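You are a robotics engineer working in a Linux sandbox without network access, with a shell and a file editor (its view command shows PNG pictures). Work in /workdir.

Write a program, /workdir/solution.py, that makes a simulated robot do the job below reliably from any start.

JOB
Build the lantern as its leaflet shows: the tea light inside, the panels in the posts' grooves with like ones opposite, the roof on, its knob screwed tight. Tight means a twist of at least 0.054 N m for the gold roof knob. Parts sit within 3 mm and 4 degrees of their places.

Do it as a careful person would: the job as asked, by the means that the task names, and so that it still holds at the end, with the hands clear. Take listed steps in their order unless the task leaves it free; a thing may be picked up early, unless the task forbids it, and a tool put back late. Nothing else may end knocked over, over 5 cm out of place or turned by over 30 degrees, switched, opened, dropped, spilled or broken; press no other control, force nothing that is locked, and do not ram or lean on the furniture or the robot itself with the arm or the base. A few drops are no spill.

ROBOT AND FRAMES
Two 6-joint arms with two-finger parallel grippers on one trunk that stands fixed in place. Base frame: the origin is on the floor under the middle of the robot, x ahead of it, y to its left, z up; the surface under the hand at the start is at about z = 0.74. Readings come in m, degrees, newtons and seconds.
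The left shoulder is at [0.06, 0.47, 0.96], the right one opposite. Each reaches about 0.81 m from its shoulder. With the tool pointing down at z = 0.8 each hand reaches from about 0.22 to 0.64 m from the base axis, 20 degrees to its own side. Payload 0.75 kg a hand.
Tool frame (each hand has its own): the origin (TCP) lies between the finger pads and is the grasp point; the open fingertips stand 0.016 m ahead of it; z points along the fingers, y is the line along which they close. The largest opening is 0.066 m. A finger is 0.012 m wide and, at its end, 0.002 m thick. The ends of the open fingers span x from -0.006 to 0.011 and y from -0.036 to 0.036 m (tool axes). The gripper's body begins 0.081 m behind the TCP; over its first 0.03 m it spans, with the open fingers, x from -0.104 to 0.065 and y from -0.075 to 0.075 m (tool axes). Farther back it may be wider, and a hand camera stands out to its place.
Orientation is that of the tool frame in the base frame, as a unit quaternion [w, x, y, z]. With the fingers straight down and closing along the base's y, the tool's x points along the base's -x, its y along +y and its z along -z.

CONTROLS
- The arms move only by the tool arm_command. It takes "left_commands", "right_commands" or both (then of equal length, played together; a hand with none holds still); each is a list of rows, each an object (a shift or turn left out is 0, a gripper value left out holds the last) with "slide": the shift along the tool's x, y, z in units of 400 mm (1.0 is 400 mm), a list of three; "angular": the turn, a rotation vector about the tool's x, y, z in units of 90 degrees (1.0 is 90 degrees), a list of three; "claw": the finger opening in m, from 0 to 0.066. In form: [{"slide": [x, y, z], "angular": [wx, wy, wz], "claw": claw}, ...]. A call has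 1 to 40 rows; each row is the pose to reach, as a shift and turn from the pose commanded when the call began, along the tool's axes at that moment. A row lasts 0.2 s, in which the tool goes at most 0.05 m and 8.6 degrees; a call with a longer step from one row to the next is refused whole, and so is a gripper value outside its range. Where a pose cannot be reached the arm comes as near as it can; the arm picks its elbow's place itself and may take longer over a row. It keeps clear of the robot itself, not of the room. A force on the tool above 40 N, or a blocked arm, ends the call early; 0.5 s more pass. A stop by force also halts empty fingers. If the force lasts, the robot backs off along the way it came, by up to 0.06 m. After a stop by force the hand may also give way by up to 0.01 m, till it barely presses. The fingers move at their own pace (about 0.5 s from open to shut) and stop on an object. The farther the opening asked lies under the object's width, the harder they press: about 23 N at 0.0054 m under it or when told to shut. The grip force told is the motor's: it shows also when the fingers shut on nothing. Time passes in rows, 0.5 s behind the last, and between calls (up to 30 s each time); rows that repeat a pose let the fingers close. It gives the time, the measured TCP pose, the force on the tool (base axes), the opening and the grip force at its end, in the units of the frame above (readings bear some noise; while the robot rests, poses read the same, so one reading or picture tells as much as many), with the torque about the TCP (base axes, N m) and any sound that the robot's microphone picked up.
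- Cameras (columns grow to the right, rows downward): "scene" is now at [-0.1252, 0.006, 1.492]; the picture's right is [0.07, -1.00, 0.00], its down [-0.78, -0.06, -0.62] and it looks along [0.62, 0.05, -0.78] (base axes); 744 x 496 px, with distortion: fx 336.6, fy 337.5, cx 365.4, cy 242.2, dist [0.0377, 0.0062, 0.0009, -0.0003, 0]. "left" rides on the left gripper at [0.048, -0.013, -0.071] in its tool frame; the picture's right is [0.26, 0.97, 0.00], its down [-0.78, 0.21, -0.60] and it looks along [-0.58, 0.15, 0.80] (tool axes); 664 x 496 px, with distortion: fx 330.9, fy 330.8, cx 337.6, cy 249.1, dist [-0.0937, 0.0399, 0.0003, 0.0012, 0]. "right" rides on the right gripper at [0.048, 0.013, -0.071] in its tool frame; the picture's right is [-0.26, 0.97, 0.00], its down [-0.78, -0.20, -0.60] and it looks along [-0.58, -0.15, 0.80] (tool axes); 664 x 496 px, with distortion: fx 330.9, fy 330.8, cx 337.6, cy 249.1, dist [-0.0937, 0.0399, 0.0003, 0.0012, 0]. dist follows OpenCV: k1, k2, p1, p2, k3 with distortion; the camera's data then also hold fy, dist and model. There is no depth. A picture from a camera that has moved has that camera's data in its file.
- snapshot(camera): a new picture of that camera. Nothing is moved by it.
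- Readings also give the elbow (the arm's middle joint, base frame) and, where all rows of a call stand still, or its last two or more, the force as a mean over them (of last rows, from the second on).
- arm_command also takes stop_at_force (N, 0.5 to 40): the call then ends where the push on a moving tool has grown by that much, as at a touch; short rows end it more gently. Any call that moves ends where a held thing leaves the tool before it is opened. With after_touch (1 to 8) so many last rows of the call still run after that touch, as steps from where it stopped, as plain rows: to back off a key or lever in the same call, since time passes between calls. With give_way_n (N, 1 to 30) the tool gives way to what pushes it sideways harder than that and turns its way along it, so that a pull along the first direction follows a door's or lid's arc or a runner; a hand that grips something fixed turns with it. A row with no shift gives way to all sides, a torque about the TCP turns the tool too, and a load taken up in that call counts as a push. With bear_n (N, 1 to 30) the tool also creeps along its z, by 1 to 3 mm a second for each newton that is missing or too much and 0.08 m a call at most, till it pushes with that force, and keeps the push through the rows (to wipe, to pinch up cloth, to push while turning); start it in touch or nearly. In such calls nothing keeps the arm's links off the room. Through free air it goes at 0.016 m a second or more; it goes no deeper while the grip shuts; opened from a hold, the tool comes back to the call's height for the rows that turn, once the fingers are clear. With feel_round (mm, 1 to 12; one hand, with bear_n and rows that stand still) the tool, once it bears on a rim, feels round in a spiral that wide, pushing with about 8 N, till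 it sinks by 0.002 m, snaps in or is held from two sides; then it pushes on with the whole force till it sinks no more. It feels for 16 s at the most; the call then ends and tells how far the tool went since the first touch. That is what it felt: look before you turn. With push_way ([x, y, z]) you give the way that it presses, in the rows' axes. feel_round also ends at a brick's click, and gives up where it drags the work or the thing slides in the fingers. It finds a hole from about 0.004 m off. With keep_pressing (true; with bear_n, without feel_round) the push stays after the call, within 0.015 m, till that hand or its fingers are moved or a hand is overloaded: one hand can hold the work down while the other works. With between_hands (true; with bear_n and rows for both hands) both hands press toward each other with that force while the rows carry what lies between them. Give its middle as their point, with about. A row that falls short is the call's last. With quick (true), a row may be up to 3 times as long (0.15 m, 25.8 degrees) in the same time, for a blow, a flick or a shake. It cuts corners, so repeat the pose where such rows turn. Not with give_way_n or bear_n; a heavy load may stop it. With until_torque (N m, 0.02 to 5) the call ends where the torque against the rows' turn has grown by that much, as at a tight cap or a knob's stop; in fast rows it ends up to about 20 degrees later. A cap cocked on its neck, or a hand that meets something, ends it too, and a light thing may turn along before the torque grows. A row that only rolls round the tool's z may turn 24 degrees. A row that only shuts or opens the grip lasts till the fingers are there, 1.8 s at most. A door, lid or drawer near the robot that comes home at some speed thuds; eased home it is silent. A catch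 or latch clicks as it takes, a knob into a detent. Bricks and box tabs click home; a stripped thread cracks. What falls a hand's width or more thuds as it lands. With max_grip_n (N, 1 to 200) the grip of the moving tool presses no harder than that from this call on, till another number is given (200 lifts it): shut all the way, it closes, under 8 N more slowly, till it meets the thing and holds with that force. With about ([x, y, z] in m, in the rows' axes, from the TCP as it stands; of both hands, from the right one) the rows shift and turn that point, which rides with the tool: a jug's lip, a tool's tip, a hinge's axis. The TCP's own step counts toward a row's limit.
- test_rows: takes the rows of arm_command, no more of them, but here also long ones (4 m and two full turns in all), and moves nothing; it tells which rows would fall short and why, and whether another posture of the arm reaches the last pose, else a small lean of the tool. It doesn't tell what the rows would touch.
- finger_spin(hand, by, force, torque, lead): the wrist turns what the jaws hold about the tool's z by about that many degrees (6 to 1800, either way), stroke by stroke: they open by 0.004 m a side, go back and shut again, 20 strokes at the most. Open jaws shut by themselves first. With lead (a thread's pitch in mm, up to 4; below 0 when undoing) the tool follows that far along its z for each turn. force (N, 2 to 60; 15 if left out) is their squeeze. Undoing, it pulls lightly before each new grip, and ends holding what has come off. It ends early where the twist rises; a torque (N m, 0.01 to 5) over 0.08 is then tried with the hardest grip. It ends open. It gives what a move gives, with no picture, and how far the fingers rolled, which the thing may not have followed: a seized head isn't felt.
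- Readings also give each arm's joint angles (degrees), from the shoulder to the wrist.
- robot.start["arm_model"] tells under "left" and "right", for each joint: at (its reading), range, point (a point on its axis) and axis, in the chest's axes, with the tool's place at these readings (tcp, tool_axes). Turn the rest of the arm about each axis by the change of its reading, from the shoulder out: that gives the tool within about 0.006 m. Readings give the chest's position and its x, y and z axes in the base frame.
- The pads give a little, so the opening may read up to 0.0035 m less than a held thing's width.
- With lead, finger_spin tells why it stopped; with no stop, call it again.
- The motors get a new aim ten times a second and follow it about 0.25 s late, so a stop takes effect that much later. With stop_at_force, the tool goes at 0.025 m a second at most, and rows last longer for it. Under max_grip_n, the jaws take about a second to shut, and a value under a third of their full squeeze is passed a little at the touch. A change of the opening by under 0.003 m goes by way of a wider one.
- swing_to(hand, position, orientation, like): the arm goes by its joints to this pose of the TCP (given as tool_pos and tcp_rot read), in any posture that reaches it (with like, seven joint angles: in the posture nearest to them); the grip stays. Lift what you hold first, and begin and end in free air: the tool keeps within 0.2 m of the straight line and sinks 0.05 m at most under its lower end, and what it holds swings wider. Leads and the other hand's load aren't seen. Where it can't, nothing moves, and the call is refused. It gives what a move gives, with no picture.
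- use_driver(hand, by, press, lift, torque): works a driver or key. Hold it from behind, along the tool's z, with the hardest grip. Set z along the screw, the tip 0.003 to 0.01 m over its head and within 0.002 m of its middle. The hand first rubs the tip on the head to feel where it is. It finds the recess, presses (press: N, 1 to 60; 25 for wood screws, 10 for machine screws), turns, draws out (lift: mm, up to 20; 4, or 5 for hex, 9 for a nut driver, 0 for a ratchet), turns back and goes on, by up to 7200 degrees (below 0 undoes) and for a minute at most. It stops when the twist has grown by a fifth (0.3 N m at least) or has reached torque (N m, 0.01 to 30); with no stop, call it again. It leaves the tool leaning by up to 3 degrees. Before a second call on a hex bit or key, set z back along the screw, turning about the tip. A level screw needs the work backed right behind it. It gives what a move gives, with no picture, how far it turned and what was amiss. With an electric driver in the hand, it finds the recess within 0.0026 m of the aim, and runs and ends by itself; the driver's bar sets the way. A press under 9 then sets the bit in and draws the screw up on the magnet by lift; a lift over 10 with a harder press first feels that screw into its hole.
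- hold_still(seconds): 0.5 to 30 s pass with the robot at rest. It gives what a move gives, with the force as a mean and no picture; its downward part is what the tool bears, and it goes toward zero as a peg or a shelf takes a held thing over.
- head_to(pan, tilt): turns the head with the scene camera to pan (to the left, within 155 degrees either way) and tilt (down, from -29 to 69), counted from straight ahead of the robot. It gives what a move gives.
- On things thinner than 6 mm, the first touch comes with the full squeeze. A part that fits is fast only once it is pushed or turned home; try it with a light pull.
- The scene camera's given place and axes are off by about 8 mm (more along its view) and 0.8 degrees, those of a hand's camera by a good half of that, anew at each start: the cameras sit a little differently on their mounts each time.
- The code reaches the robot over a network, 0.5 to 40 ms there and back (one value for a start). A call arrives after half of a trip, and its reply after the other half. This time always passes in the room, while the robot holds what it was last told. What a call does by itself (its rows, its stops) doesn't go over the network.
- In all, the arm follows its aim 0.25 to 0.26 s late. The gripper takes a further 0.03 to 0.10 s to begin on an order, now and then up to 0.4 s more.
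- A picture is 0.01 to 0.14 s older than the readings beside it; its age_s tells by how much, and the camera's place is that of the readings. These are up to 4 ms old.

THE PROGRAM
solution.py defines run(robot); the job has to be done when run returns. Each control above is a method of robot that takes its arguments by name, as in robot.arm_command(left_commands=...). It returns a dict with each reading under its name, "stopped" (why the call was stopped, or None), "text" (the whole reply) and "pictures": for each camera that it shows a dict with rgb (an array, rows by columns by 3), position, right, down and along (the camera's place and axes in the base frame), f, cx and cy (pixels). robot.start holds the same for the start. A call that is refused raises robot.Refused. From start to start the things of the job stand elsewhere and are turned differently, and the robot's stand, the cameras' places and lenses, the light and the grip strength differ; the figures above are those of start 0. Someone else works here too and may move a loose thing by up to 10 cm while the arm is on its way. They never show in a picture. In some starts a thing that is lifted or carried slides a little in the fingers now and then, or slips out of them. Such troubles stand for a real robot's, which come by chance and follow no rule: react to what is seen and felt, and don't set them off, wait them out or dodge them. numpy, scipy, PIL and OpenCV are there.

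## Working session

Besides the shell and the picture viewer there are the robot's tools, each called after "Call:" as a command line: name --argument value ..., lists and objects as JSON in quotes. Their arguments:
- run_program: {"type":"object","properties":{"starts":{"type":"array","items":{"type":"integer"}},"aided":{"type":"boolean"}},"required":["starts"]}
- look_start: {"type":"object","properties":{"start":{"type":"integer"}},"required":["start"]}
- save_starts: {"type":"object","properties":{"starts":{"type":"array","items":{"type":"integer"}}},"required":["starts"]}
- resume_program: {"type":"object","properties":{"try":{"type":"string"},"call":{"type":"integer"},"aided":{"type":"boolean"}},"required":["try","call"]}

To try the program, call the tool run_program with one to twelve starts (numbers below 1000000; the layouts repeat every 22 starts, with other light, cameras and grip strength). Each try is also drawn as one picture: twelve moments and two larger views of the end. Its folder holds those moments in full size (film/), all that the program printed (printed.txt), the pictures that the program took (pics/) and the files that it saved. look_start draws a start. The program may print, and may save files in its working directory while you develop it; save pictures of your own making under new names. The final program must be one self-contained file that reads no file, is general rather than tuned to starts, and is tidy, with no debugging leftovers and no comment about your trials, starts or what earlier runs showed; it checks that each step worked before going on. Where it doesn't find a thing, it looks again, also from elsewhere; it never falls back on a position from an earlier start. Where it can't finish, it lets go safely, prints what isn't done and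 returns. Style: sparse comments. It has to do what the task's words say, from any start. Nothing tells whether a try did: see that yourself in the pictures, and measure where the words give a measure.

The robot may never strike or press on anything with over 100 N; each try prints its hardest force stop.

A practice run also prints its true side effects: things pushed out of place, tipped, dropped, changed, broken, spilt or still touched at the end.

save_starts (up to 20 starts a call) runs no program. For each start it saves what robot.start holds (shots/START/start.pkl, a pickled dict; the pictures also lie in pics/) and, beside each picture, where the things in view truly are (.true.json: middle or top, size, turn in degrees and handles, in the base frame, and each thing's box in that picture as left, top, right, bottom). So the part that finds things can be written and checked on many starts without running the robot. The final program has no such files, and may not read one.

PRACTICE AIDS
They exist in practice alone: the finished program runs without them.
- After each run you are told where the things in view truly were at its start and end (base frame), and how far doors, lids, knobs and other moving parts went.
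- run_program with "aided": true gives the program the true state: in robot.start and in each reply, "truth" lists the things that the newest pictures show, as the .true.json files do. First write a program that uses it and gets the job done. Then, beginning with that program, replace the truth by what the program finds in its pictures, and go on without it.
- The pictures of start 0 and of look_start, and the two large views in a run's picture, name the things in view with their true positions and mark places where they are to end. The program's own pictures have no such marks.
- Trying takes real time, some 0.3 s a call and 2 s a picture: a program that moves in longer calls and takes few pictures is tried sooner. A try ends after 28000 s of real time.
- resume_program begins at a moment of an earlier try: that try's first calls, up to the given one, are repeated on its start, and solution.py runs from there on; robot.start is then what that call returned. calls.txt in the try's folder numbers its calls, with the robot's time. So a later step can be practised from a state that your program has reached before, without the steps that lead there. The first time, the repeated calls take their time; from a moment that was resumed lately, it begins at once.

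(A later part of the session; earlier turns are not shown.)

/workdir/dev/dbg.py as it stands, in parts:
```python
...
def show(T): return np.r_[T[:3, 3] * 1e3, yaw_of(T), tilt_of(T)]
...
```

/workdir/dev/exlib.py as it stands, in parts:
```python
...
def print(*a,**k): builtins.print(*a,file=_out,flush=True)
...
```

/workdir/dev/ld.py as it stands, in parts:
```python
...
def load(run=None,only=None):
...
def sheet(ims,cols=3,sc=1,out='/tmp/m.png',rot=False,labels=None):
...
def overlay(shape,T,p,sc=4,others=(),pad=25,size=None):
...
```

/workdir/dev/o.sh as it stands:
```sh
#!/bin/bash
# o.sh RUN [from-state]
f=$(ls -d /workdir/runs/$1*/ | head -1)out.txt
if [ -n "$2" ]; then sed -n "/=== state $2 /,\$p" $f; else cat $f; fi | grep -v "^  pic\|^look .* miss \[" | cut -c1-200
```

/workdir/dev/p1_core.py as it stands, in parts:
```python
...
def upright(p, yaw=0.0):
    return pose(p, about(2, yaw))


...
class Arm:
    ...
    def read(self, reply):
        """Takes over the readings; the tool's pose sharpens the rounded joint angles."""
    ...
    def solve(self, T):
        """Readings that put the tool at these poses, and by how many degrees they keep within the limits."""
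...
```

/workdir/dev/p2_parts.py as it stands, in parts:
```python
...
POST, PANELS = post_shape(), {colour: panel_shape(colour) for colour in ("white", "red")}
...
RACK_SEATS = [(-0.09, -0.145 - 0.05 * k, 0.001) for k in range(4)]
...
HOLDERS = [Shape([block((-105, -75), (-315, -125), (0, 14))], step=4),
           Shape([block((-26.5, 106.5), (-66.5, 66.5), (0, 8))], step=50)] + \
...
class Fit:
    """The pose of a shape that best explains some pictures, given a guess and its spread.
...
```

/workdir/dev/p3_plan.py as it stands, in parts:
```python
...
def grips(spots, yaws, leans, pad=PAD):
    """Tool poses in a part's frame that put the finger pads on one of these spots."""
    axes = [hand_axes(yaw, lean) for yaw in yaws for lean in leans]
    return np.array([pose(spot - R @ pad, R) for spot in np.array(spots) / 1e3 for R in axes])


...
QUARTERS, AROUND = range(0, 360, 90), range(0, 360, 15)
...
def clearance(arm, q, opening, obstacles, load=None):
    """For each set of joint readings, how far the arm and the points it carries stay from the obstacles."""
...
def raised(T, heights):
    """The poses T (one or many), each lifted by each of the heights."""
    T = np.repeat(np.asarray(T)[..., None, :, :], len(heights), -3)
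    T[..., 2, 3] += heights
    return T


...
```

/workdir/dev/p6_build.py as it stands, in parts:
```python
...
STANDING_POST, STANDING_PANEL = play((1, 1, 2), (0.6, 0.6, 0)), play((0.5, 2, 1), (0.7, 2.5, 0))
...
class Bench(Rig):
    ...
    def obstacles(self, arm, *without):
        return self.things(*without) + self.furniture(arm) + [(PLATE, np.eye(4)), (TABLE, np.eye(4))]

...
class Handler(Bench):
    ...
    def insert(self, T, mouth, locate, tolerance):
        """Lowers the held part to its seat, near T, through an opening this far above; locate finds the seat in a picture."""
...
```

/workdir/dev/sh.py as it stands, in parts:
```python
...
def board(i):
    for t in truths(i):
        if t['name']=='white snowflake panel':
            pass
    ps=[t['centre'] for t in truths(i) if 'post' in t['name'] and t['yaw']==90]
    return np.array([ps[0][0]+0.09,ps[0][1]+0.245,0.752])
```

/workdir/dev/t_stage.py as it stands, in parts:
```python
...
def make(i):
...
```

View /tmp/m.png

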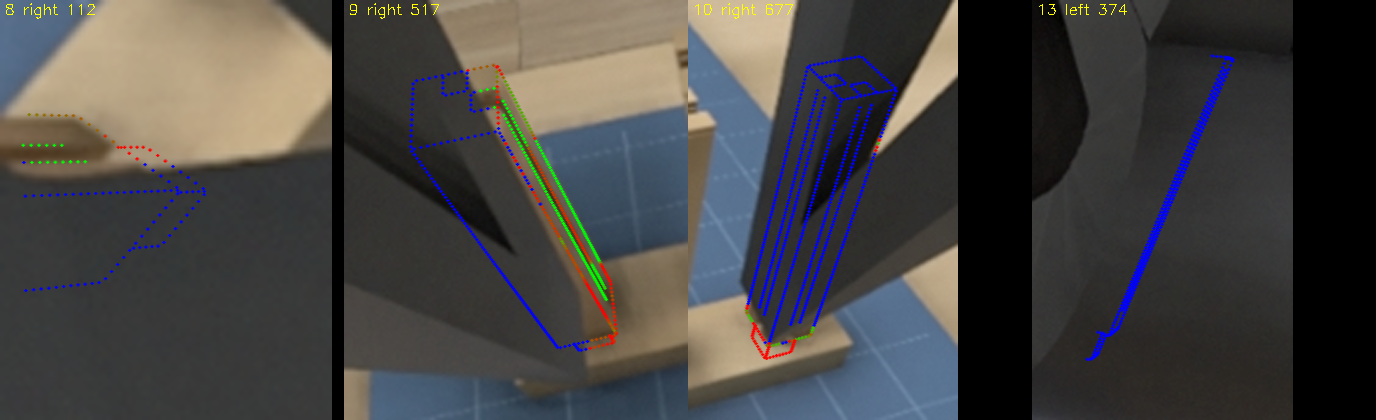

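```bash
cd /workdir/dev; cat > /tmp/a.py <<'E'
import sys,re; sys.path.insert(0,'/workdir/dev')
from ld import *
import builtins
ims=[];lab=[]
for run in ['032_start6','032_start18','032_start1/','032_start5','032_start21']:
    L=open('/workdir/runs/'+run.strip('/')+'/out.txt').read().split('\n')
    for i,l in enumerate(L):
        if l.startswith('plan right post'):
            n=next(int(x.split()[1]) for x in L[i:] if x.startswith('  pic'))
            y=float(l.split('[')[1].split()[1]); k=int(round((-y-145)/50))
            import ld; ld.rundir=lambda r: '/workdir/runs/'+r.strip('/')+'/'
            p=ld.load(run,[n])[n]
            others=[(h,np.eye(4)) for h in HOLDERS]+[(POST,upright(s,y)) for j,(s,y) in enumerate(zip(RACK_SEATS,(0,0,90,-90))) if j>k]
            fits=[Fit(POST,upright(RACK_SEATS[k],y),STANDING_POST,[p],others) for y in QUARTERS]
            print(run,k,n,np.array([f.score-0.55*f.seen for f in fits]),np.array([f.support for f in fits]))
            if run=='032_start6': ims.append(overlay(POST,fits[(0,0,1,3)[k]].T,p,others=others,size=420)); lab.append(str(n))
sheet(ims,4,1,labels=lab)
E
python3 /tmp/a.py
```

```text
032_start6 0 23 [ 18.18   6.48 -42.45 -30.64] [0.68 0.6  0.35 0.41]
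032_start6 1 28 [ 33.78  22.32 -34.18 -22.65] [0.76 0.69 0.41 0.46]
032_start6 2 33 [ 18.58  30.43 -23.41 -35.33] [0.67 0.75 0.45 0.4 ]
032_start6 3 38 [-32.1  -44.14  12.5   24.87] [0.43 0.39 0.62 0.69]
032_start6 3 41 [-16.52 -28.41  32.35  44.33] [0.49 0.44 0.74 0.81]
032_start18 0 23 [ 29.38  17.48 -32.06 -20.21] [0.75 0.67 0.4  0.46]
032_start18 1 28 [ 43.11  31.32 -26.04 -14.38] [0.82 0.75 0.44 0.49]
032_start18 2 33 [ 30.42  42.59 -14.01 -25.96] [0.74 0.82 0.49 0.44]
032_start18 3 41 [76.1  26.41 37.07 86.33] [0.86 0.72 0.78 0.91]
032_start1/ 0 21 [ 16.86   5.79 -44.16 -33.58] [0.66 0.59 0.35 0.4 ]
032_start1/ 1 26 [ 15.22   3.69 -46.98 -35.36] [0.65 0.58 0.33 0.39]
032_start1/ 2 31 [ 16.58  28.62 -29.6  -41.41] [0.65 0.72 0.43 0.39]
032_start1/ 3 36 [ -7.86 -18.66  18.41  29.22] [0.5  0.44 0.62 0.66]
032_start5 0 19 [ 31.45  19.23 -34.48 -22.44] [0.75 0.67 0.4  0.45]
032_start5 1 24 [ 34.21  23.4  -30.77 -20.12] [0.77 0.7  0.42 0.46]
032_start5 2 29 [ 32.    43.76 -17.35 -29.18] [0.74 0.81 0.48 0.44]
032_start5 3 35 [ 7.97 -2.55 48.5  59.39] [0.59 0.54 0.72 0.76]
032_start21 0 23 [ 15.02   3.59 -47.74 -36.81] [0.65 0.57 0.34 0.39]
032_start21 1 28 [ 25.73  14.39 -40.87 -29.38] [0.71 0.64 0.38 0.43]
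032_start21 2 33 [ 12.35  23.43 -31.27 -42.27] [0.63 0.7  0.42 0.37]
032_start21 3 38 [ 5.47 -5.28 34.05 45.13] [0.58 0.52 0.68 0.72]
```

View /tmp/m.png

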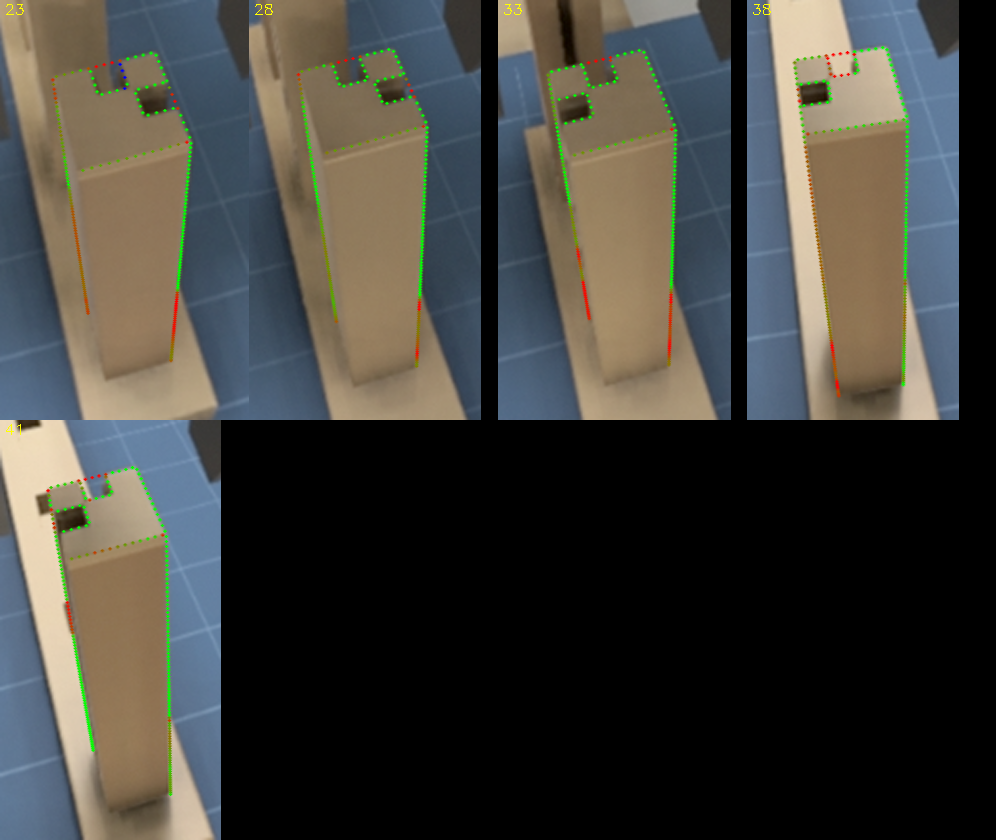

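```bash
cd /workdir/dev; ./o.sh 032_start3 survey | grep -v "^  push\|^     fit\|^   place" | head -50; grep "^board\|^found [rtk]" ../runs/032_start3/out.txt | head -6; cat t_stage.py sh.py
```

```text
=== state survey call 22 t 47.4
aside knob [-70. 100.   0.] [inf inf]
aside knob [-70.  60.   0.] [inf inf]
aside knob [-90.  20.   0.] [inf inf]
aside knob [-90. 140.   0.] [inf inf]
aside knob [-30. 120.   0.] [inf inf]
aside knob [-130.    0.    0.] [inf inf]
TROUBLE no arm reaches the knob
aside knob [-70. 100.   0.] [inf inf]
aside knob [-70.  60.   0.] [inf inf]
aside knob [-90.  20.   0.] [inf inf]
aside knob [-90. 140.   0.] [inf inf]
aside knob [-30. 120.   0.] [inf inf]
aside knob [-130.    0.    0.] [inf inf]
at hold [-0.31 -0.39 -0.32  1.42 -1.49 -0.34]
at hold [ 0.17 -0.02 -0.39 -0.1   0.16 -1.83]
board 0.573 0.701 374.07 [ 0.39 -0.04  0.75] -0.152 0.269
local fit [162.25 -52.91  -1.05  -0.03   0.24] 0.01 99.238
board 0.572 0.699 381.062 [ 0.39 -0.04  0.75] -0.153 0.274
found knob None None
found knob None None
TROUBLE the knob is nowhere to be seen
board 0.573 0.703 378.056 [ 0.39 -0.04  0.75] -0.15 0.276
found knob None None
found knob [274.68 -47.05 -12.     0.     0.  ] 0.414
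aside knob [-70. 100.   0.] [inf inf]
aside knob [-70.  60.   0.] [inf inf]
aside knob [-90.  20.   0.] [inf inf]
aside knob [-90. 140.   0.] [inf inf]
aside knob [-30. 120.   0.] [inf inf]
aside knob [-130.    0.    0.] [inf inf]
local fit [276.22 -48.64  -9.22   0.26   4.18] 0.549 90.848
board 0.572 0.703 378.062 [ 0.39 -0.04  0.75] -0.151 0.285
found knob None None
found knob [275.74 -49.05 -12.     0.     0.  ] 0.443
aside knob [-70. 100.   0.] [inf inf]
aside knob [-70.  60.   0.] [inf inf]
aside knob [-90.  20.   0.] [inf inf]
aside knob [-90. 140.   0.] [inf inf]
aside knob [-30. 120.   0.] [inf inf]
aside knob [-130.    0.    0.] [inf inf]
TROUBLE no arm reaches the knob
at hold [ 0.05 -0.74  0.04  0.86 -0.05  0.61]
at hold [-0.12 -0.22 -0.05  1.07  0.24  0.29]
board 0.567 0.708 315.673 [ 0.39 -0.24  0.75] -0.186 0.216
=== state in call 134 t 302.6
plan right tea light 1.932 [-140.2    76.93    0.      0.      0.  ] -> [ 40.   0.  12. 120.   0.] lean 10.0 q [ 37.  29. 104. -13.  44.  90.] [ 0.   0.  16.5]
close fit [-138.46   85.98    0.      0.      0.  ] 0.941 145.846
plan right tea light 1.926 [-138.46   85.98    0.      0.      0.  ] -> [ 40.   0.  12. 120.   0.] lean 10.0 q [ 38.  29. 103. -13.  45.  90.] [ 0.   0.  16.5]
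close fit [-138.43   85.93    0.      0.      0.  ] 0.947 145.275
board 0.535 0.601 398.49 [ 0.46 -0.04  0.75] -0.574 0.377
board 0.544 0.596 419.211 [ 0.46 -0.04  0.75] -0.587 0.364
found roof [-46.11 277.94   0.    79.42   0.  ] 0.919
found tea light [-140.2    76.93    0.      0.      0.  ] 0.952
found knob [163.77 -53.2    0.     0.     0.  ] 0.834
board 0.573 0.701 374.07 [ 0.39 -0.04  0.75] -0.152 0.269
exec(open('sh.py').read())
import time
def note(*a): pass
def make(i):
    class R: pass
    r=R(); r.start=start(i); b=Builder(r); B=board(i); b.anchor_board(upright(B))
    for part,n in ((b.roof,'lantern roof'),(b.light,'tea light'),(b.knob,'knob')):
        t=[t for t in truths(i) if n in t['name']]
        if not t: print('  no truth',n); continue
        t=t[0]; c=np.array(t['centre'])-B
        R=about(2,t['yaw'])
        if t['tilt']>1:
            over=np.abs(c[:2])-BOARD[:2]/2; d=np.r_[np.sign(c[:2])*(over==over.max()),0]
            R=spin(np.cross(UP,d)*math.radians(t['tilt']))@R
        part.T=pose(c-R@part.shape.middle,R)
        if t['tilt']<=1: part.T[2,3]=level_at(c[:2])
    for k,p in enumerate(b.panels): p.shape=PANELS['white' if k<2 else 'red']
    return b
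def aside(b,part):
    for spot in itertools.islice(b.free_spots(part),6):
        goals=part.turns(pose(spot)); r=[plan_move(a,part,goals,b.obstacles(a,part),0.03,care=0.2) for a in b.arms]
        c=[x[0] for x in r]
        if min(c)<np.inf:
            k=int(np.argmin(c)); s=' %s %s->%s %s %.1f;'%(part.name,show(part.T).round(),(spot[:2]*1e3).round(),b.arms[k].name,c[k]); part.T=r[k][2]; return s
    return ' %s %s NO ASIDE;'%(part.name,show(part.T).round())
if __name__=='__main__':
  for i in map(int,sys.argv[1:]) if sys.argv[1:] else range(22):
    t0=time.time(); b=make(i); s='%d'%i
    for part in b.loose:
        if part.T is not None and (b.hinders_slide(part) or part is b.light and not b.fetchable(part)):
            r=aside(b,part)
            if 'NO' in r:
                b.board=b.work_place(0); s+=' HALF'
                for a in b.arms: a.told_stand=inv(b.board)
                r=aside(b,part)
            s+=r
    W=b.work_place(); M=inv(b.board)@W
    s+=' holds %s'%np.array([b.plan_hold(a,M,b.things())[0] for a in b.arms]).round(1)
    b.board=W
    for a in b.arms: a.told_stand=inv(W)
    def tryit(part,goals,rise,opt=None):
        global s
        if part.T is None: return
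        c=plan_move(b.right,part,goals,b.obstacles(b.right,part),rise,opt)[0]
        if c==np.inf: s+=' LAZY'+aside(b,part); c=plan_move(b.right,part,goals,b.obstacles(b.right,part),rise,opt)[0]
        s+=' %s %.1f'%(part.name,c); part.T=goals[0]
    tryit(b.light,b.light.turns(b.base@pose(UP*LIGHT_SEAT)),0.026)
    for k,p in enumerate(b.posts): p.T=b.base@upright(np.r_[0.042*CORNERS[k],POST_SEAT],90*k)
    for k,p in enumerate(b.panels): p.T=b.base@upright((0,0,0),90*k)@pose((0.042,0,PANEL_SEAT))
    tryit(b.roof,b.roof.turns(b.base@pose(UP*ROOF_SEAT)),0.0265)
    tryit(b.knob,b.knob.turns(b.roof.T@pose(UP*STUD_TOP)),0.02,SCREWING_GRIPS)
    print(s,'%.0fs'%(time.time()-t0),flush=True)
exec(open('ld.py').read().split("if __name__")[0])
import json
def start(i): return pickle.load(open(f'/workdir/shots/{i}/start.pkl','rb'))
def truths(i):
    o=[]
    for f in sorted(glob.glob(f'/workdir/shots/{i}/pics/*.true.json')):
        d=json.load(open(f)); d=d if isinstance(d,list) else d['things']
        for t in d:
            if not any(t['name']==u['name'] and t['centre']==u['centre'] for u in o): o.append(t)
    return o
def board(i):
    for t in truths(i):
        if t['name']=='white snowflake panel':
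            pass
    ps=[t['centre'] for t in truths(i) if 'post' in t['name'] and t['yaw']==90]
    return np.array([ps[0][0]+0.09,ps[0][1]+0.245,0.752])
```

```bash
cd /workdir/dev; cat > /tmp/a.py <<'E'
import os; os.chdir('/workdir/dev')
exec(open('t_stage.py').read().split("if __name__")[0])
b=make(3); k=b.knob; print(show(k.T), b.board[:3,3])
arm=b.right
G=grips([(0,0,15)],range(0,360,15),range(-50,61,5))
q,room=arm.solve(raised(k.T@G,(0,0.012,0.03)))
ob=b.obstacles(arm,k)
for g,qq,r,(y,l) in zip(G,q,room,itertools.product(range(0,360,15),range(-50,61,5))):
    if r.min()>-1.5: print(y,l,r.round(1),qq[0].round(),(clearance(arm,qq,k.opening,ob)*1e3).round(1))
for i in range(22):
    try:
        b=make(i); print(i,b.board[:2,3].round(3),[ (p.name,show(p.T).round()[[0,1,2,4]]) for p in b.loose if p.T is not None])
    except Exception as e: print(i,e)
E
python3 /tmp/a.py
```

```text
[164. -53.   0. -60.   0.] [ 0.45 -0.03  0.75]
60 30 [-0.5  0.7  2.3] [ 41.  68.  34. -23.  56.  50.] [-19.3 -10.5  -7.3]
60 35 [3.1 4.4 6.2] [ 42.  65.  43. -30.  49.  57.] [-16.6 -14.9   2. ]
60 40 [5.2 6.6 8.5] [ 43.  63.  50. -39.  43.  66.] [-19.  -11.5  -1.8]
60 45 [6.4 7.8 9.8] [ 44.  62.  55. -50.  39.  77.] [-17.  -15.9  -2.6]
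60 50 [ 6.9  8.3 10.5] [ 44.  61.  58. -62.  38.  88.] [-20.6 -11.   -2.9]
60 55 [ 6.7  8.3 10.5] [ 45.  61.  61. -74.  37. 100.] [-15.3 -14.   -3.6]
60 60 [ 6.   7.7 10. ] [ 46.  62.  63. -85.  39. 110.] [-14.8  -9.3  -1.2]
75 25 [-0.   1.1  2.5] [ 38.  68.  33. -11.  56.  27.] [-21.4 -21.4 -21.4]
75 30 [5.  6.2 7.9] [ 38.  63.  45. -16.  45.  32.] [-8.3 -8.3 -8.3]
75 35 [ 8.1  9.3 11.2] [ 39.  60.  53. -23.  37.  39.] [-12.7 -11.8   3. ]
75 40 [10.  11.4 13.3] [ 40.  58.  60. -33.  29.  49.] [-18.6 -18.6  -4.4]
75 45 [11.2 12.6 13.9] [ 40.  57.  65. -48.  24.  64.] [-18.6 -18.6 -11.1]
75 50 [ 9.   9.4 10.2] [ 41.  56.  69. -69.  21.  85.] [-19.3 -19.3 -18.3]
75 55 [9.3 9.4 9.5] [ 41.  56.  72. -91.  21. 107.] [-19.2 -19.2 -15.2]
75 60 [10.9 12.2 11.8] [  42.   57.   74. -109.   24.  125.] [-19.9 -19.9 -19.3]
90 25 [2.4 3.6 5. ] [36. 66. 38. -3. 52.  7.] [-19.7 -19.7 -19.7]
90 30 [ 7.1  8.3 10. ] [36. 61. 49. -4. 40.  8.] [-12.9 -12.9  -9.9]
90 35 [10.  11.3 13.2] [36. 58. 57. -7. 30. 11.] [-10.4 -10.4 -10.4]
90 40 [ 8.9 10.  11.8] [ 36.  56.  64. -11.  21.  15.] [-11.  -11.   -7.1]
90 45 [0.3 1.4 3.1] [ 36.  55.  69. -21.  12.  25.] [-16.2 -16.2 -10.5]
90 60 [3.1 2.1 0.6] [  37.   55.   79. -157.   15.  161.] [-19.9 -19.9 -19.3]
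105 25 [1.9 3.1 4.6] [ 33.  66.  37.   6.  52. -14.] [-15.9 -15.9 -15.9]
105 30 [6.6 7.9 9.5] [ 33.  61.  48.   9.  41. -17.] [-16.6 -16.6 -11.6]
105 35 [ 9.6 10.9 12.8] [ 33.  58.  56.  13.  32. -22.] [-18.6 -18.6 -18.6]
105 40 [10.9 12.  13.7] [ 32.  56.  63.  21.  23. -29.] [-15.8 -15.8 -15.8]
105 45 [3.4 4.3 5.8] [ 32.  55.  68.  36.  15. -44.] [-19.  -15.8 -15.8]
105 50 [-1.2 -0.8  0.1] [ 32.  55.  72.  69.  11. -78.] [-24.9 -17.6 -17.6]
105 55 [-0.1 -0.5 -0.9] [  32.   55.   76.  112.   12. -121.] [-23.5 -20.5 -20.5]
105 60 [5.4 4.7 3.6] [  31.   55.   78.  137.   17. -145.] [-19.5 -19.5 -19.5]
120 30 [3.6 4.8 6.5] [ 31.  64.  42.  19.  48. -39.] [-22.3 -22.3 -22.3]
120 35 [6.8 8.  9.8] [ 30.  61.  50.  27.  40. -46.] [-18.2 -18.2 -18.2]
120 40 [ 8.7 10.1 12. ] [ 29.  59.  57.  37.  34. -56.] [-14.2 -14.2 -14.2]
120 45 [ 9.9 11.3 13.4] [ 28.  58.  62.  50.  29. -70.] [-15.8 -15.8 -15.8]
120 50 [10.4 11.9 14. ] [ 28.  58.  66.  67.  27. -86.] [-21.8 -18.  -17.5]
120 55 [10.2 11.8 14.1] [  27.   58.   69.   84.   27. -104.] [-28.2 -22.5 -20.1]
120 60 [ 9.6 11.2 13.6] [  26.   58.   71.   99.   29. -119.] [-31.5 -31.4 -20.6]
135 35 [0.4 1.6 3.4] [ 27.  68.  37.  31.  54. -62.] [-34.3 -34.3 -34.3]
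135 40 [2.7 4.  5.9] [ 26.  65.  44.  40.  49. -70.] [-32.2 -32.2 -32.2]
135 45 [3.9 5.3 7.3] [ 25.  64.  49.  49.  45. -79.] [-30.3 -30.3 -30.3]
135 50 [4.4 5.8 8. ] [ 24.  64.  53.  59.  44. -88.] [-28.5 -28.5 -28.5]
135 55 [4.2 5.8 8. ] [ 23.  64.  56.  69.  43. -98.] [-26.8 -26.8 -26.8]
135 60 [3.5 5.1 7.5] [  23.   64.   58.   79.   44. -107.] [-25.2 -25.2 -25.2]
240 -50 [ 6.9  8.4 10.5] [ 45.  61.  59. -63.  37. -91.] [-18.8 -14.1  -3.8]
240 -45 [ 6.6  8.  10.1] [  44.   61.   56.  -51.   39. -102.] [-17.  -13.5  -1.6]
240 -40 [5.6 7.  8.9] [  43.   62.   51.  -40.   43. -113.] [-19.7 -14.8  -1.9]
240 -35 [3.8 5.1 6.9] [  42.   64.   45.  -31.   48. -122.] [-16.1 -12.4   0.3]
240 -30 [0.7 1.9 3.6] [  41.   67.   37.  -24.   55. -129.] [-18.9 -12.9   5. ]
255 -50 [8.8 9.2 9.8] [ 41.  56.  70. -71.  21. -93.] [-21.2 -21.2 -16.2]
255 -45 [11.3 12.  13.2] [  40.   57.   66.  -50.   23. -114.] [-20.6 -20.6 -14.8]
255 -40 [10.4 11.8 13.8] [  40.   58.   61.  -34.   28. -129.] [-20.2 -20.2  -7.7]
255 -35 [ 8.7 10.  11.8] [  39.   59.   55.  -24.   35. -140.] [-16.7 -16.5  -0.8]
255 -30 [6.  7.2 8.9] [  39.   62.   47.  -17.   44. -147.] [-10.5  -8.2   6.7]
255 -25 [1.6 2.8 4.3] [  38.   66.   37.  -12.   54. -152.] [-3.7  0.6 11.9]
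270 -45 [-0.6  0.4  2.1] [  36.   55.   70.  -23.   11. -153.] [-19.3 -19.3 -14.7]
270 -40 [6.8 6.2 5.3] [  36.   56.   65.  -12.   20. -164.] [-14.7 -14.7  -6.6]
270 -35 [2.2 1.9 1.5] [  36.   57.   59.   -7.   29. -169.] [-9.  -9.   1.9]
270 -30 [-0.3 -0.4 -0.7] [  36.   60.   52.   -5.   39. -171.] [-2.7 -1.4 10.4]
285 -50 [-1.5 -1.1 -0.4] [32. 55. 73. 74. 11. 97.] [-25.4 -19.7 -19.7]
285 -45 [2.6 3.5 5. ] [ 32.  55.  69.  39.  15. 133.] [-22.  -16.5 -13.7]
285 -40 [ 9.9 10.9 12.6] [ 32.  56.  64.  22.  22. 150.] [-14.4 -12.2  -5.4]
285 -35 [10.3 11.6 11.9] [ 33.  58.  58.  14.  30. 158.] [-6.7 -6.6  0.2]
285 -30 [7.6 8.3 7.9] [ 33.  60.  51.   9.  40. 162.] [-10.1  -7.7  -2.4]
285 -25 [3.5 4.6 5.2] [ 33.  65.  41.   6.  51. 165.] [-13.1  -8.3  -8.3]
300 -50 [10.4 11.9 14.1] [27. 58. 67. 68. 26. 92.] [-26.1 -26.1 -26.1]
300 -45 [10.1 11.5 13.6] [ 28.  58.  63.  52.  28. 108.] [-24.8 -24.8 -24.8]
300 -40 [ 9.1 10.5 12.4] [ 29.  59.  58.  38.  33. 122.] [-22.6 -22.6 -19.6]
300 -35 [ 7.4  8.7 10.5] [ 30.  61.  52.  27.  39. 133.] [-22.2 -22.2 -20.3]
300 -30 [4.6 5.8 7.5] [ 30.  63.  45.  20.  47. 140.] [-25.4 -22.8 -20.1]
300 -25 [0.  1.2 2.6] [ 31.  68.  34.  14.  57. 146.] [-25.8 -24.2 -24.2]
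315 -50 [4.4 5.9 8. ] [24. 64. 54. 60. 43. 90.] [-27.6 -27.6 -27.6]
315 -45 [4.1 5.5 7.6] [ 25.  64.  51.  50.  45. 100.] [-29.4 -29.4 -29.4]
315 -40 [3.1 4.5 6.4] [ 26.  65.  46.  41.  48. 109.] [-31.3 -31.3 -31.3]
315 -35 [1.1 2.4 4.2] [ 27.  67.  40.  32.  53. 117.] [-33.2 -33.2 -33.2]
0 [0.5  0.02] [('roof', array([-97., 221.,   0.,   0.])), ('tea light', array([ -40., -101.,    0.,    0.])), ('knob', array([-144.,   43.,    0.,    0.]))]
1 [0.4  0.02] [('roof', array([-66., 210.,   0.,   0.])), ('tea light', array([ 26., 202.,   0.,   0.])), ('knob', array([158., 110.,   0.,   0.]))]
2 [ 0.45 -0.03] [('roof', array([-72., 318.,   0.,   0.])), ('tea light', array([157., 237.,   0.,   0.])), ('knob', array([-78., 153.,   0.,   0.]))]
3 [ 0.45 -0.03] [('roof', array([-46., 278.,   0.,   0.])), ('tea light', array([-140.,   77.,    0.,    0.])), ('knob', array([164., -53.,   0.,   0.]))]
4 [0.55 0.02] [('roof', array([-36., 321.,   0.,   0.])), ('tea light', array([-171., -137.,   -4.,   28.])), ('knob', array([  99., -240.,    0.,    0.]))]
5 [ 0.45 -0.03] [('roof', array([-72., 323.,   0.,   0.])), ('tea light', array([ -5., 177.,   0.,   0.])), ('knob', array([  -9., -114.,    0.,    0.]))]
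6 [ 0.5  -0.03] [('roof', array([-35., 259.,   0.,   0.])), ('tea light', array([-172.,  224.,   -4.,   27.])), ('knob', array([-131.,  155.,    0.,    0.]))]
7 [0.45 0.07] [('roof', array([-114.,  300.,    0.,    0.])), ('tea light', array([ 13., 109.,   0.,   0.])), ('knob', array([153.,  95.,   0.,   0.]))]
8 [0.5  0.02] [('roof', array([-109.,  221.,    0.,    0.])), ('tea light', array([-174., -102.,   -4.,   26.])), ('knob', array([  6., 117.,   0.,   0.]))]
9 [0.45 0.07] [('roof', array([-120.,  257.,    0.,    0.])), ('tea light', array([-62.,  17.,   0.,   0.])), ('knob', array([ -14., -203.,    0.,    0.]))]
10 [ 0.55 -0.03] [('roof', array([-21., 229.,   0.,   0.])), ('tea light', array([124., 339.,   0.,   0.])), ('knob', array([-186.,   27.,  -12.,    0.]))]
11 [0.4  0.02] [('roof', array([-46., 252.,   0.,   0.])), ('tea light', array([  7., 113.,   0.,   0.])), ('knob', array([  23., -199.,    0.,    0.]))]
12 [ 0.5  -0.13] [('roof', array([-123.,   15.,    0.,    0.])), ('tea light', array([  37., -108.,    0.,    0.])), ('knob', array([-153., -120.,    0.,    0.]))]
13 [ 0.5  -0.08] [('roof', array([-68., 342.,   0.,   0.])), ('tea light', array([-48., 224.,   0.,   0.])), ('knob', array([ -18., -123.,    0.,    0.]))]
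14 [0.5  0.02] [('roof', array([-26., 258.,   0.,   0.])), ('tea light', array([-145.,  299.,    0.,    0.])), ('knob', array([-162., -288.,    0.,    0.]))]
15 [0.45 0.02] [('roof', array([-129.,  330.,   -1.,    7.])), ('tea light', array([118., 255.,   0.,   0.])), ('knob', array([ -32., -262.,    0.,    0.]))]
  no truth knob
16 [0.45 0.02] [('roof', array([-113.,  327.,    0.,    0.])), ('tea light', array([-115.,  -35.,    0.,    0.]))]
17 [ 0.45 -0.03] [('roof', array([-120.,  291.,    0.,    0.])), ('tea light', array([-25., 129.,   0.,   0.])), ('knob', array([  15., -340.,    0.,    0.]))]
18 [ 0.5  -0.03] [('roof', array([-135.,  319.,   -1.,    6.])), ('tea light', array([-108.,   60.,    0.,    0.])), ('knob', array([-11., 186.,   0.,   0.]))]
19 [ 0.4  -0.08] [('roof', array([-25., 210.,   0.,   0.])), ('tea light', array([-72.,  84.,   0.,   0.])), ('knob', array([   7., -125.,    0.,    0.]))]
20 [ 0.5  -0.13] [('roof', array([-64., 342.,   0.,   0.])), ('tea light', array([  45., -108.,    0.,    0.])), ('knob', array([  11., -289.,    0.,    0.]))]
21 [0.4  0.07] [('roof', array([-24., 307.,   0.,   0.])), ('tea light', array([120., 329.,   0.,   0.])), ('knob', array([ 109., -301.,    0.,    0.]))]
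```

```bash
cd /workdir/dev; ./o.sh 032_start6 panel0 | grep -v "hover\|^refit" | head -70 | cut -c1-150
```

```text
=== state panel0 call 250 t 381.4
plan right panel 2.622 [100.2  150.14   0.    -0.05   1.47] -> [81.47 -0.71 18.    0.04  0.  ] lean -20.0 q [20. 32. 86. 19. 58. 99.] [ 0.  0. 76.]
close fit [100.94 149.88   0.02   0.07   4.05] 0.923 155.21
width 1.5 [ 0.08 -0.04  0.13 -0.39  0.92  0.6 ]
held fit 1 [ 0.15  0.32  0.14  0.35  0.   -0.36] 0.98 99.577
    TRUE panel(42 -1 z143 y-90 t0) 
held fit 1 [-0.08 -0.37 -0.24 -0.61  0.31 -0.64] 0.94 99.072
    TRUE panel(42 1 z121 y-90 t0) 
held fit 1 [ 0.02  0.13  0.    0.15  0.01 -0.31] 0.906 99.007
  carry 95.0 [ 0.48 -0.26 -0.15  0.77  0.77  2.56] [5. 0. 8.] 1.8
  probe [ 0.48 -0.26 -0.15  0.77  0.77  2.56] 3.1 [5. 0. 8.]
  carry 112.0 [ 0.02  0.02  0.1   0.13 -0.75  0.77] [-1. -0. -4.] 1.3
    TRUE post(42 42 z5 y-90 t0) panel(42 3 z127 y-90 t6) 
held fit 1 [ 0.05  5.8  -0.    7.56 -0.11  2.45] 0.946 94.965
    TRUE panel(42 0 z119 y-90 t0) 
held fit 1 [-0.03 -0.07  0.03 -0.17  0.05 -0.48] 0.891 95.186
  carry 95.0 [ 0.5  -0.16  0.08  0.15  3.    3.08] [ 6.  1. 10.] 1.7
  probe [ 0.5  -0.16  0.08  0.15  3.    3.08] 2.5 [ 6.  1. 10.]
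  carry 112.0 [ 0.11 -0.1   0.14  0.8   1.56 -1.24] [-1.  1. -4.] 1.4
    TRUE panel(42 5 z124 y-89 t6) 
held fit 1 [ 0.19  6.06 -0.04  7.99 -0.26  1.85] 0.94 90.596
    TRUE panel(42 1 z119 y-90 t0) 
held fit 1 [-0.17  0.06  0.03  0.1   0.21 -0.25] 0.93 90.896
  carry 95.0 [ 0.3  -0.27 -0.05  0.65  1.84  3.58] [5. 1. 9.] 1.6
  probe [ 0.3  -0.27 -0.05  0.65  1.84  3.58] 3.0 [5. 1. 9.]
  carry 112.0 [ 0.02 -0.24  0.03  1.33  1.04 -0.62] [-1. -0. -5.] 1.4
    TRUE panel(43 4 z126 y-90 t5) 
held fit 1 [ 0.08  4.56 -0.05  5.92 -0.1   0.52] 0.909 91.844
    TRUE panel(41 1 z120 y-90 t0) 
held fit 1 [-0.09 -0.05  0.01 -0.07  0.2  -0.19] 0.926 92.073
  carry 95.0 [ 0.34 -0.24  0.09  2.06 -0.08  4.21] [4. 1. 9.] 1.7
  probe [ 0.34 -0.24  0.09  2.06 -0.08  4.21] 3.4 [4. 1. 9.]
  carry 112.0 [ 0.04 -0.2   0.31  0.47 -0.32  1.13] [-1. -1. -6.] 1.6
    TRUE post(42 43 z5 y-90 t0) panel(42 2 z128 y-89 t4) panel(-42 0 z18 y-90 t0) 
held fit 1 [ 0.21  3.62 -0.05  4.7  -0.29  0.13] 0.934 96.694
    TRUE panel(41 1 z119 y-90 t0) 
held fit 1 [-0.16 -0.   -0.03  0.01  0.29 -0.18] 0.906 96.119
  carry 95.0 [ 0.19 -0.29 -0.11  1.38 -0.6   5.02] [-4. -1.  6.] 1.6
  probe [ 0.19 -0.29 -0.11  1.38 -0.6   5.02] 2.0 [-4. -1.  6.]
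  carry 112.0 [ 0.18 -0.    0.05  0.78  0.58  1.23] [-6. -4. -4.] 1.6
    TRUE panel(42 2 z129 y-90 t2) 
held fit 1 [ 0.14  1.47  0.01  2.02 -0.2  -0.21] 0.902 104.222
    TRUE panel(41 -1 z121 y-90 t0) 
held fit 1 [-0.15 -0.04  0.01 -0.1   0.21 -0.19] 0.889 105.343
  carry 95.0 [-0.02 -0.09  0.08  0.71 -0.08  2.47] [4. 1. 9.] 1.7
  probe [-0.02 -0.09  0.08  0.71 -0.08  2.47] 2.0 [4. 1. 9.]
  carry 112.0 [-0.1  -0.15  0.03 -0.29 -0.83  1.22] [-0. -0. -3.] 1.4
    TRUE post(42 42 z5 y-90 t1) panel(41 3 z126 y-90 t7) 
held fit 1 [ 0.06  7.11 -0.    9.22 -0.14 -0.75] 0.862 142.112
held fit 1 [-0.05 -0.05  0.09 -0.07  0.04  0.06] 0.795 142.574
  carry 95.0 [-0.06 -0.08  0.3   0.23 -0.56  1.49] [ 4.  2. 10.] 1.9
  probe [-0.06 -0.08  0.3   0.23 -0.56  1.49] 1.8 [ 4.  2. 10.]
  carry 112.0 [ 0.06 -0.01 -0.14 -0.67 -0.06 -0.19] [-1. -1. -5.] 1.5
    TRUE panel(41 4 z124 y-90 t9) 
held fit 1 [ 0.04  8.5   0.02 10.65 -0.17 -2.12] 0.913 143.942
    TRUE panel(41 0 z120 y-90 t0) 
held fit 1 [-0.1   0.28  0.15  0.4   0.1   0.02] 0.859 147.001
  carry 95.0 [ 0.18 -0.48 -0.    1.21  0.96  4.79] [-2. -1.  8.] 1.5
  probe [ 0.18 -0.48 -0.    1.21  0.96  4.79] 2.9 [-2. -1.  8.]
  carry 112.0 [-0.3   0.39  0.08 -0.87 -0.2  -5.12] [-10.  -7.  -2.] 1.5
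    TRUE post(42 -41 z5 y-90 t0) panel(41 0 z124 y-89 t1) 
held fit 1 [ 0.09  0.7  -0.08  0.77 -0.2  -0.15] 0.843 147.172
    TRUE panel(42 1 z120 y-90 t0) 
held fit 1 [-0.07  0.12  0.13  0.29  0.18 -0.29] 0.856 141.706
  carry 95.0 [ 0.44 -0.57 -0.02  0.92  1.23  5.11] [10.  8.  4.] 1.5
  probe [ 0.44 -0.57 -0.02  0.92  1.23  5.11] 3.6 [10.  8.  4.]
  carry 112.0 [-0.03 -0.05  0.1   0.31 -0.16 -1.53] [-11.  -8.  -3.] 1.5
    TRUE panel(42 0 z128 y-89 t0) 
held fit 1 [ 0.03 -0.   -0.09 -0.03 -0.05 -0.08] 0.848 141.013
    TRUE panel(42 0 z121 y-90 t0) 
```

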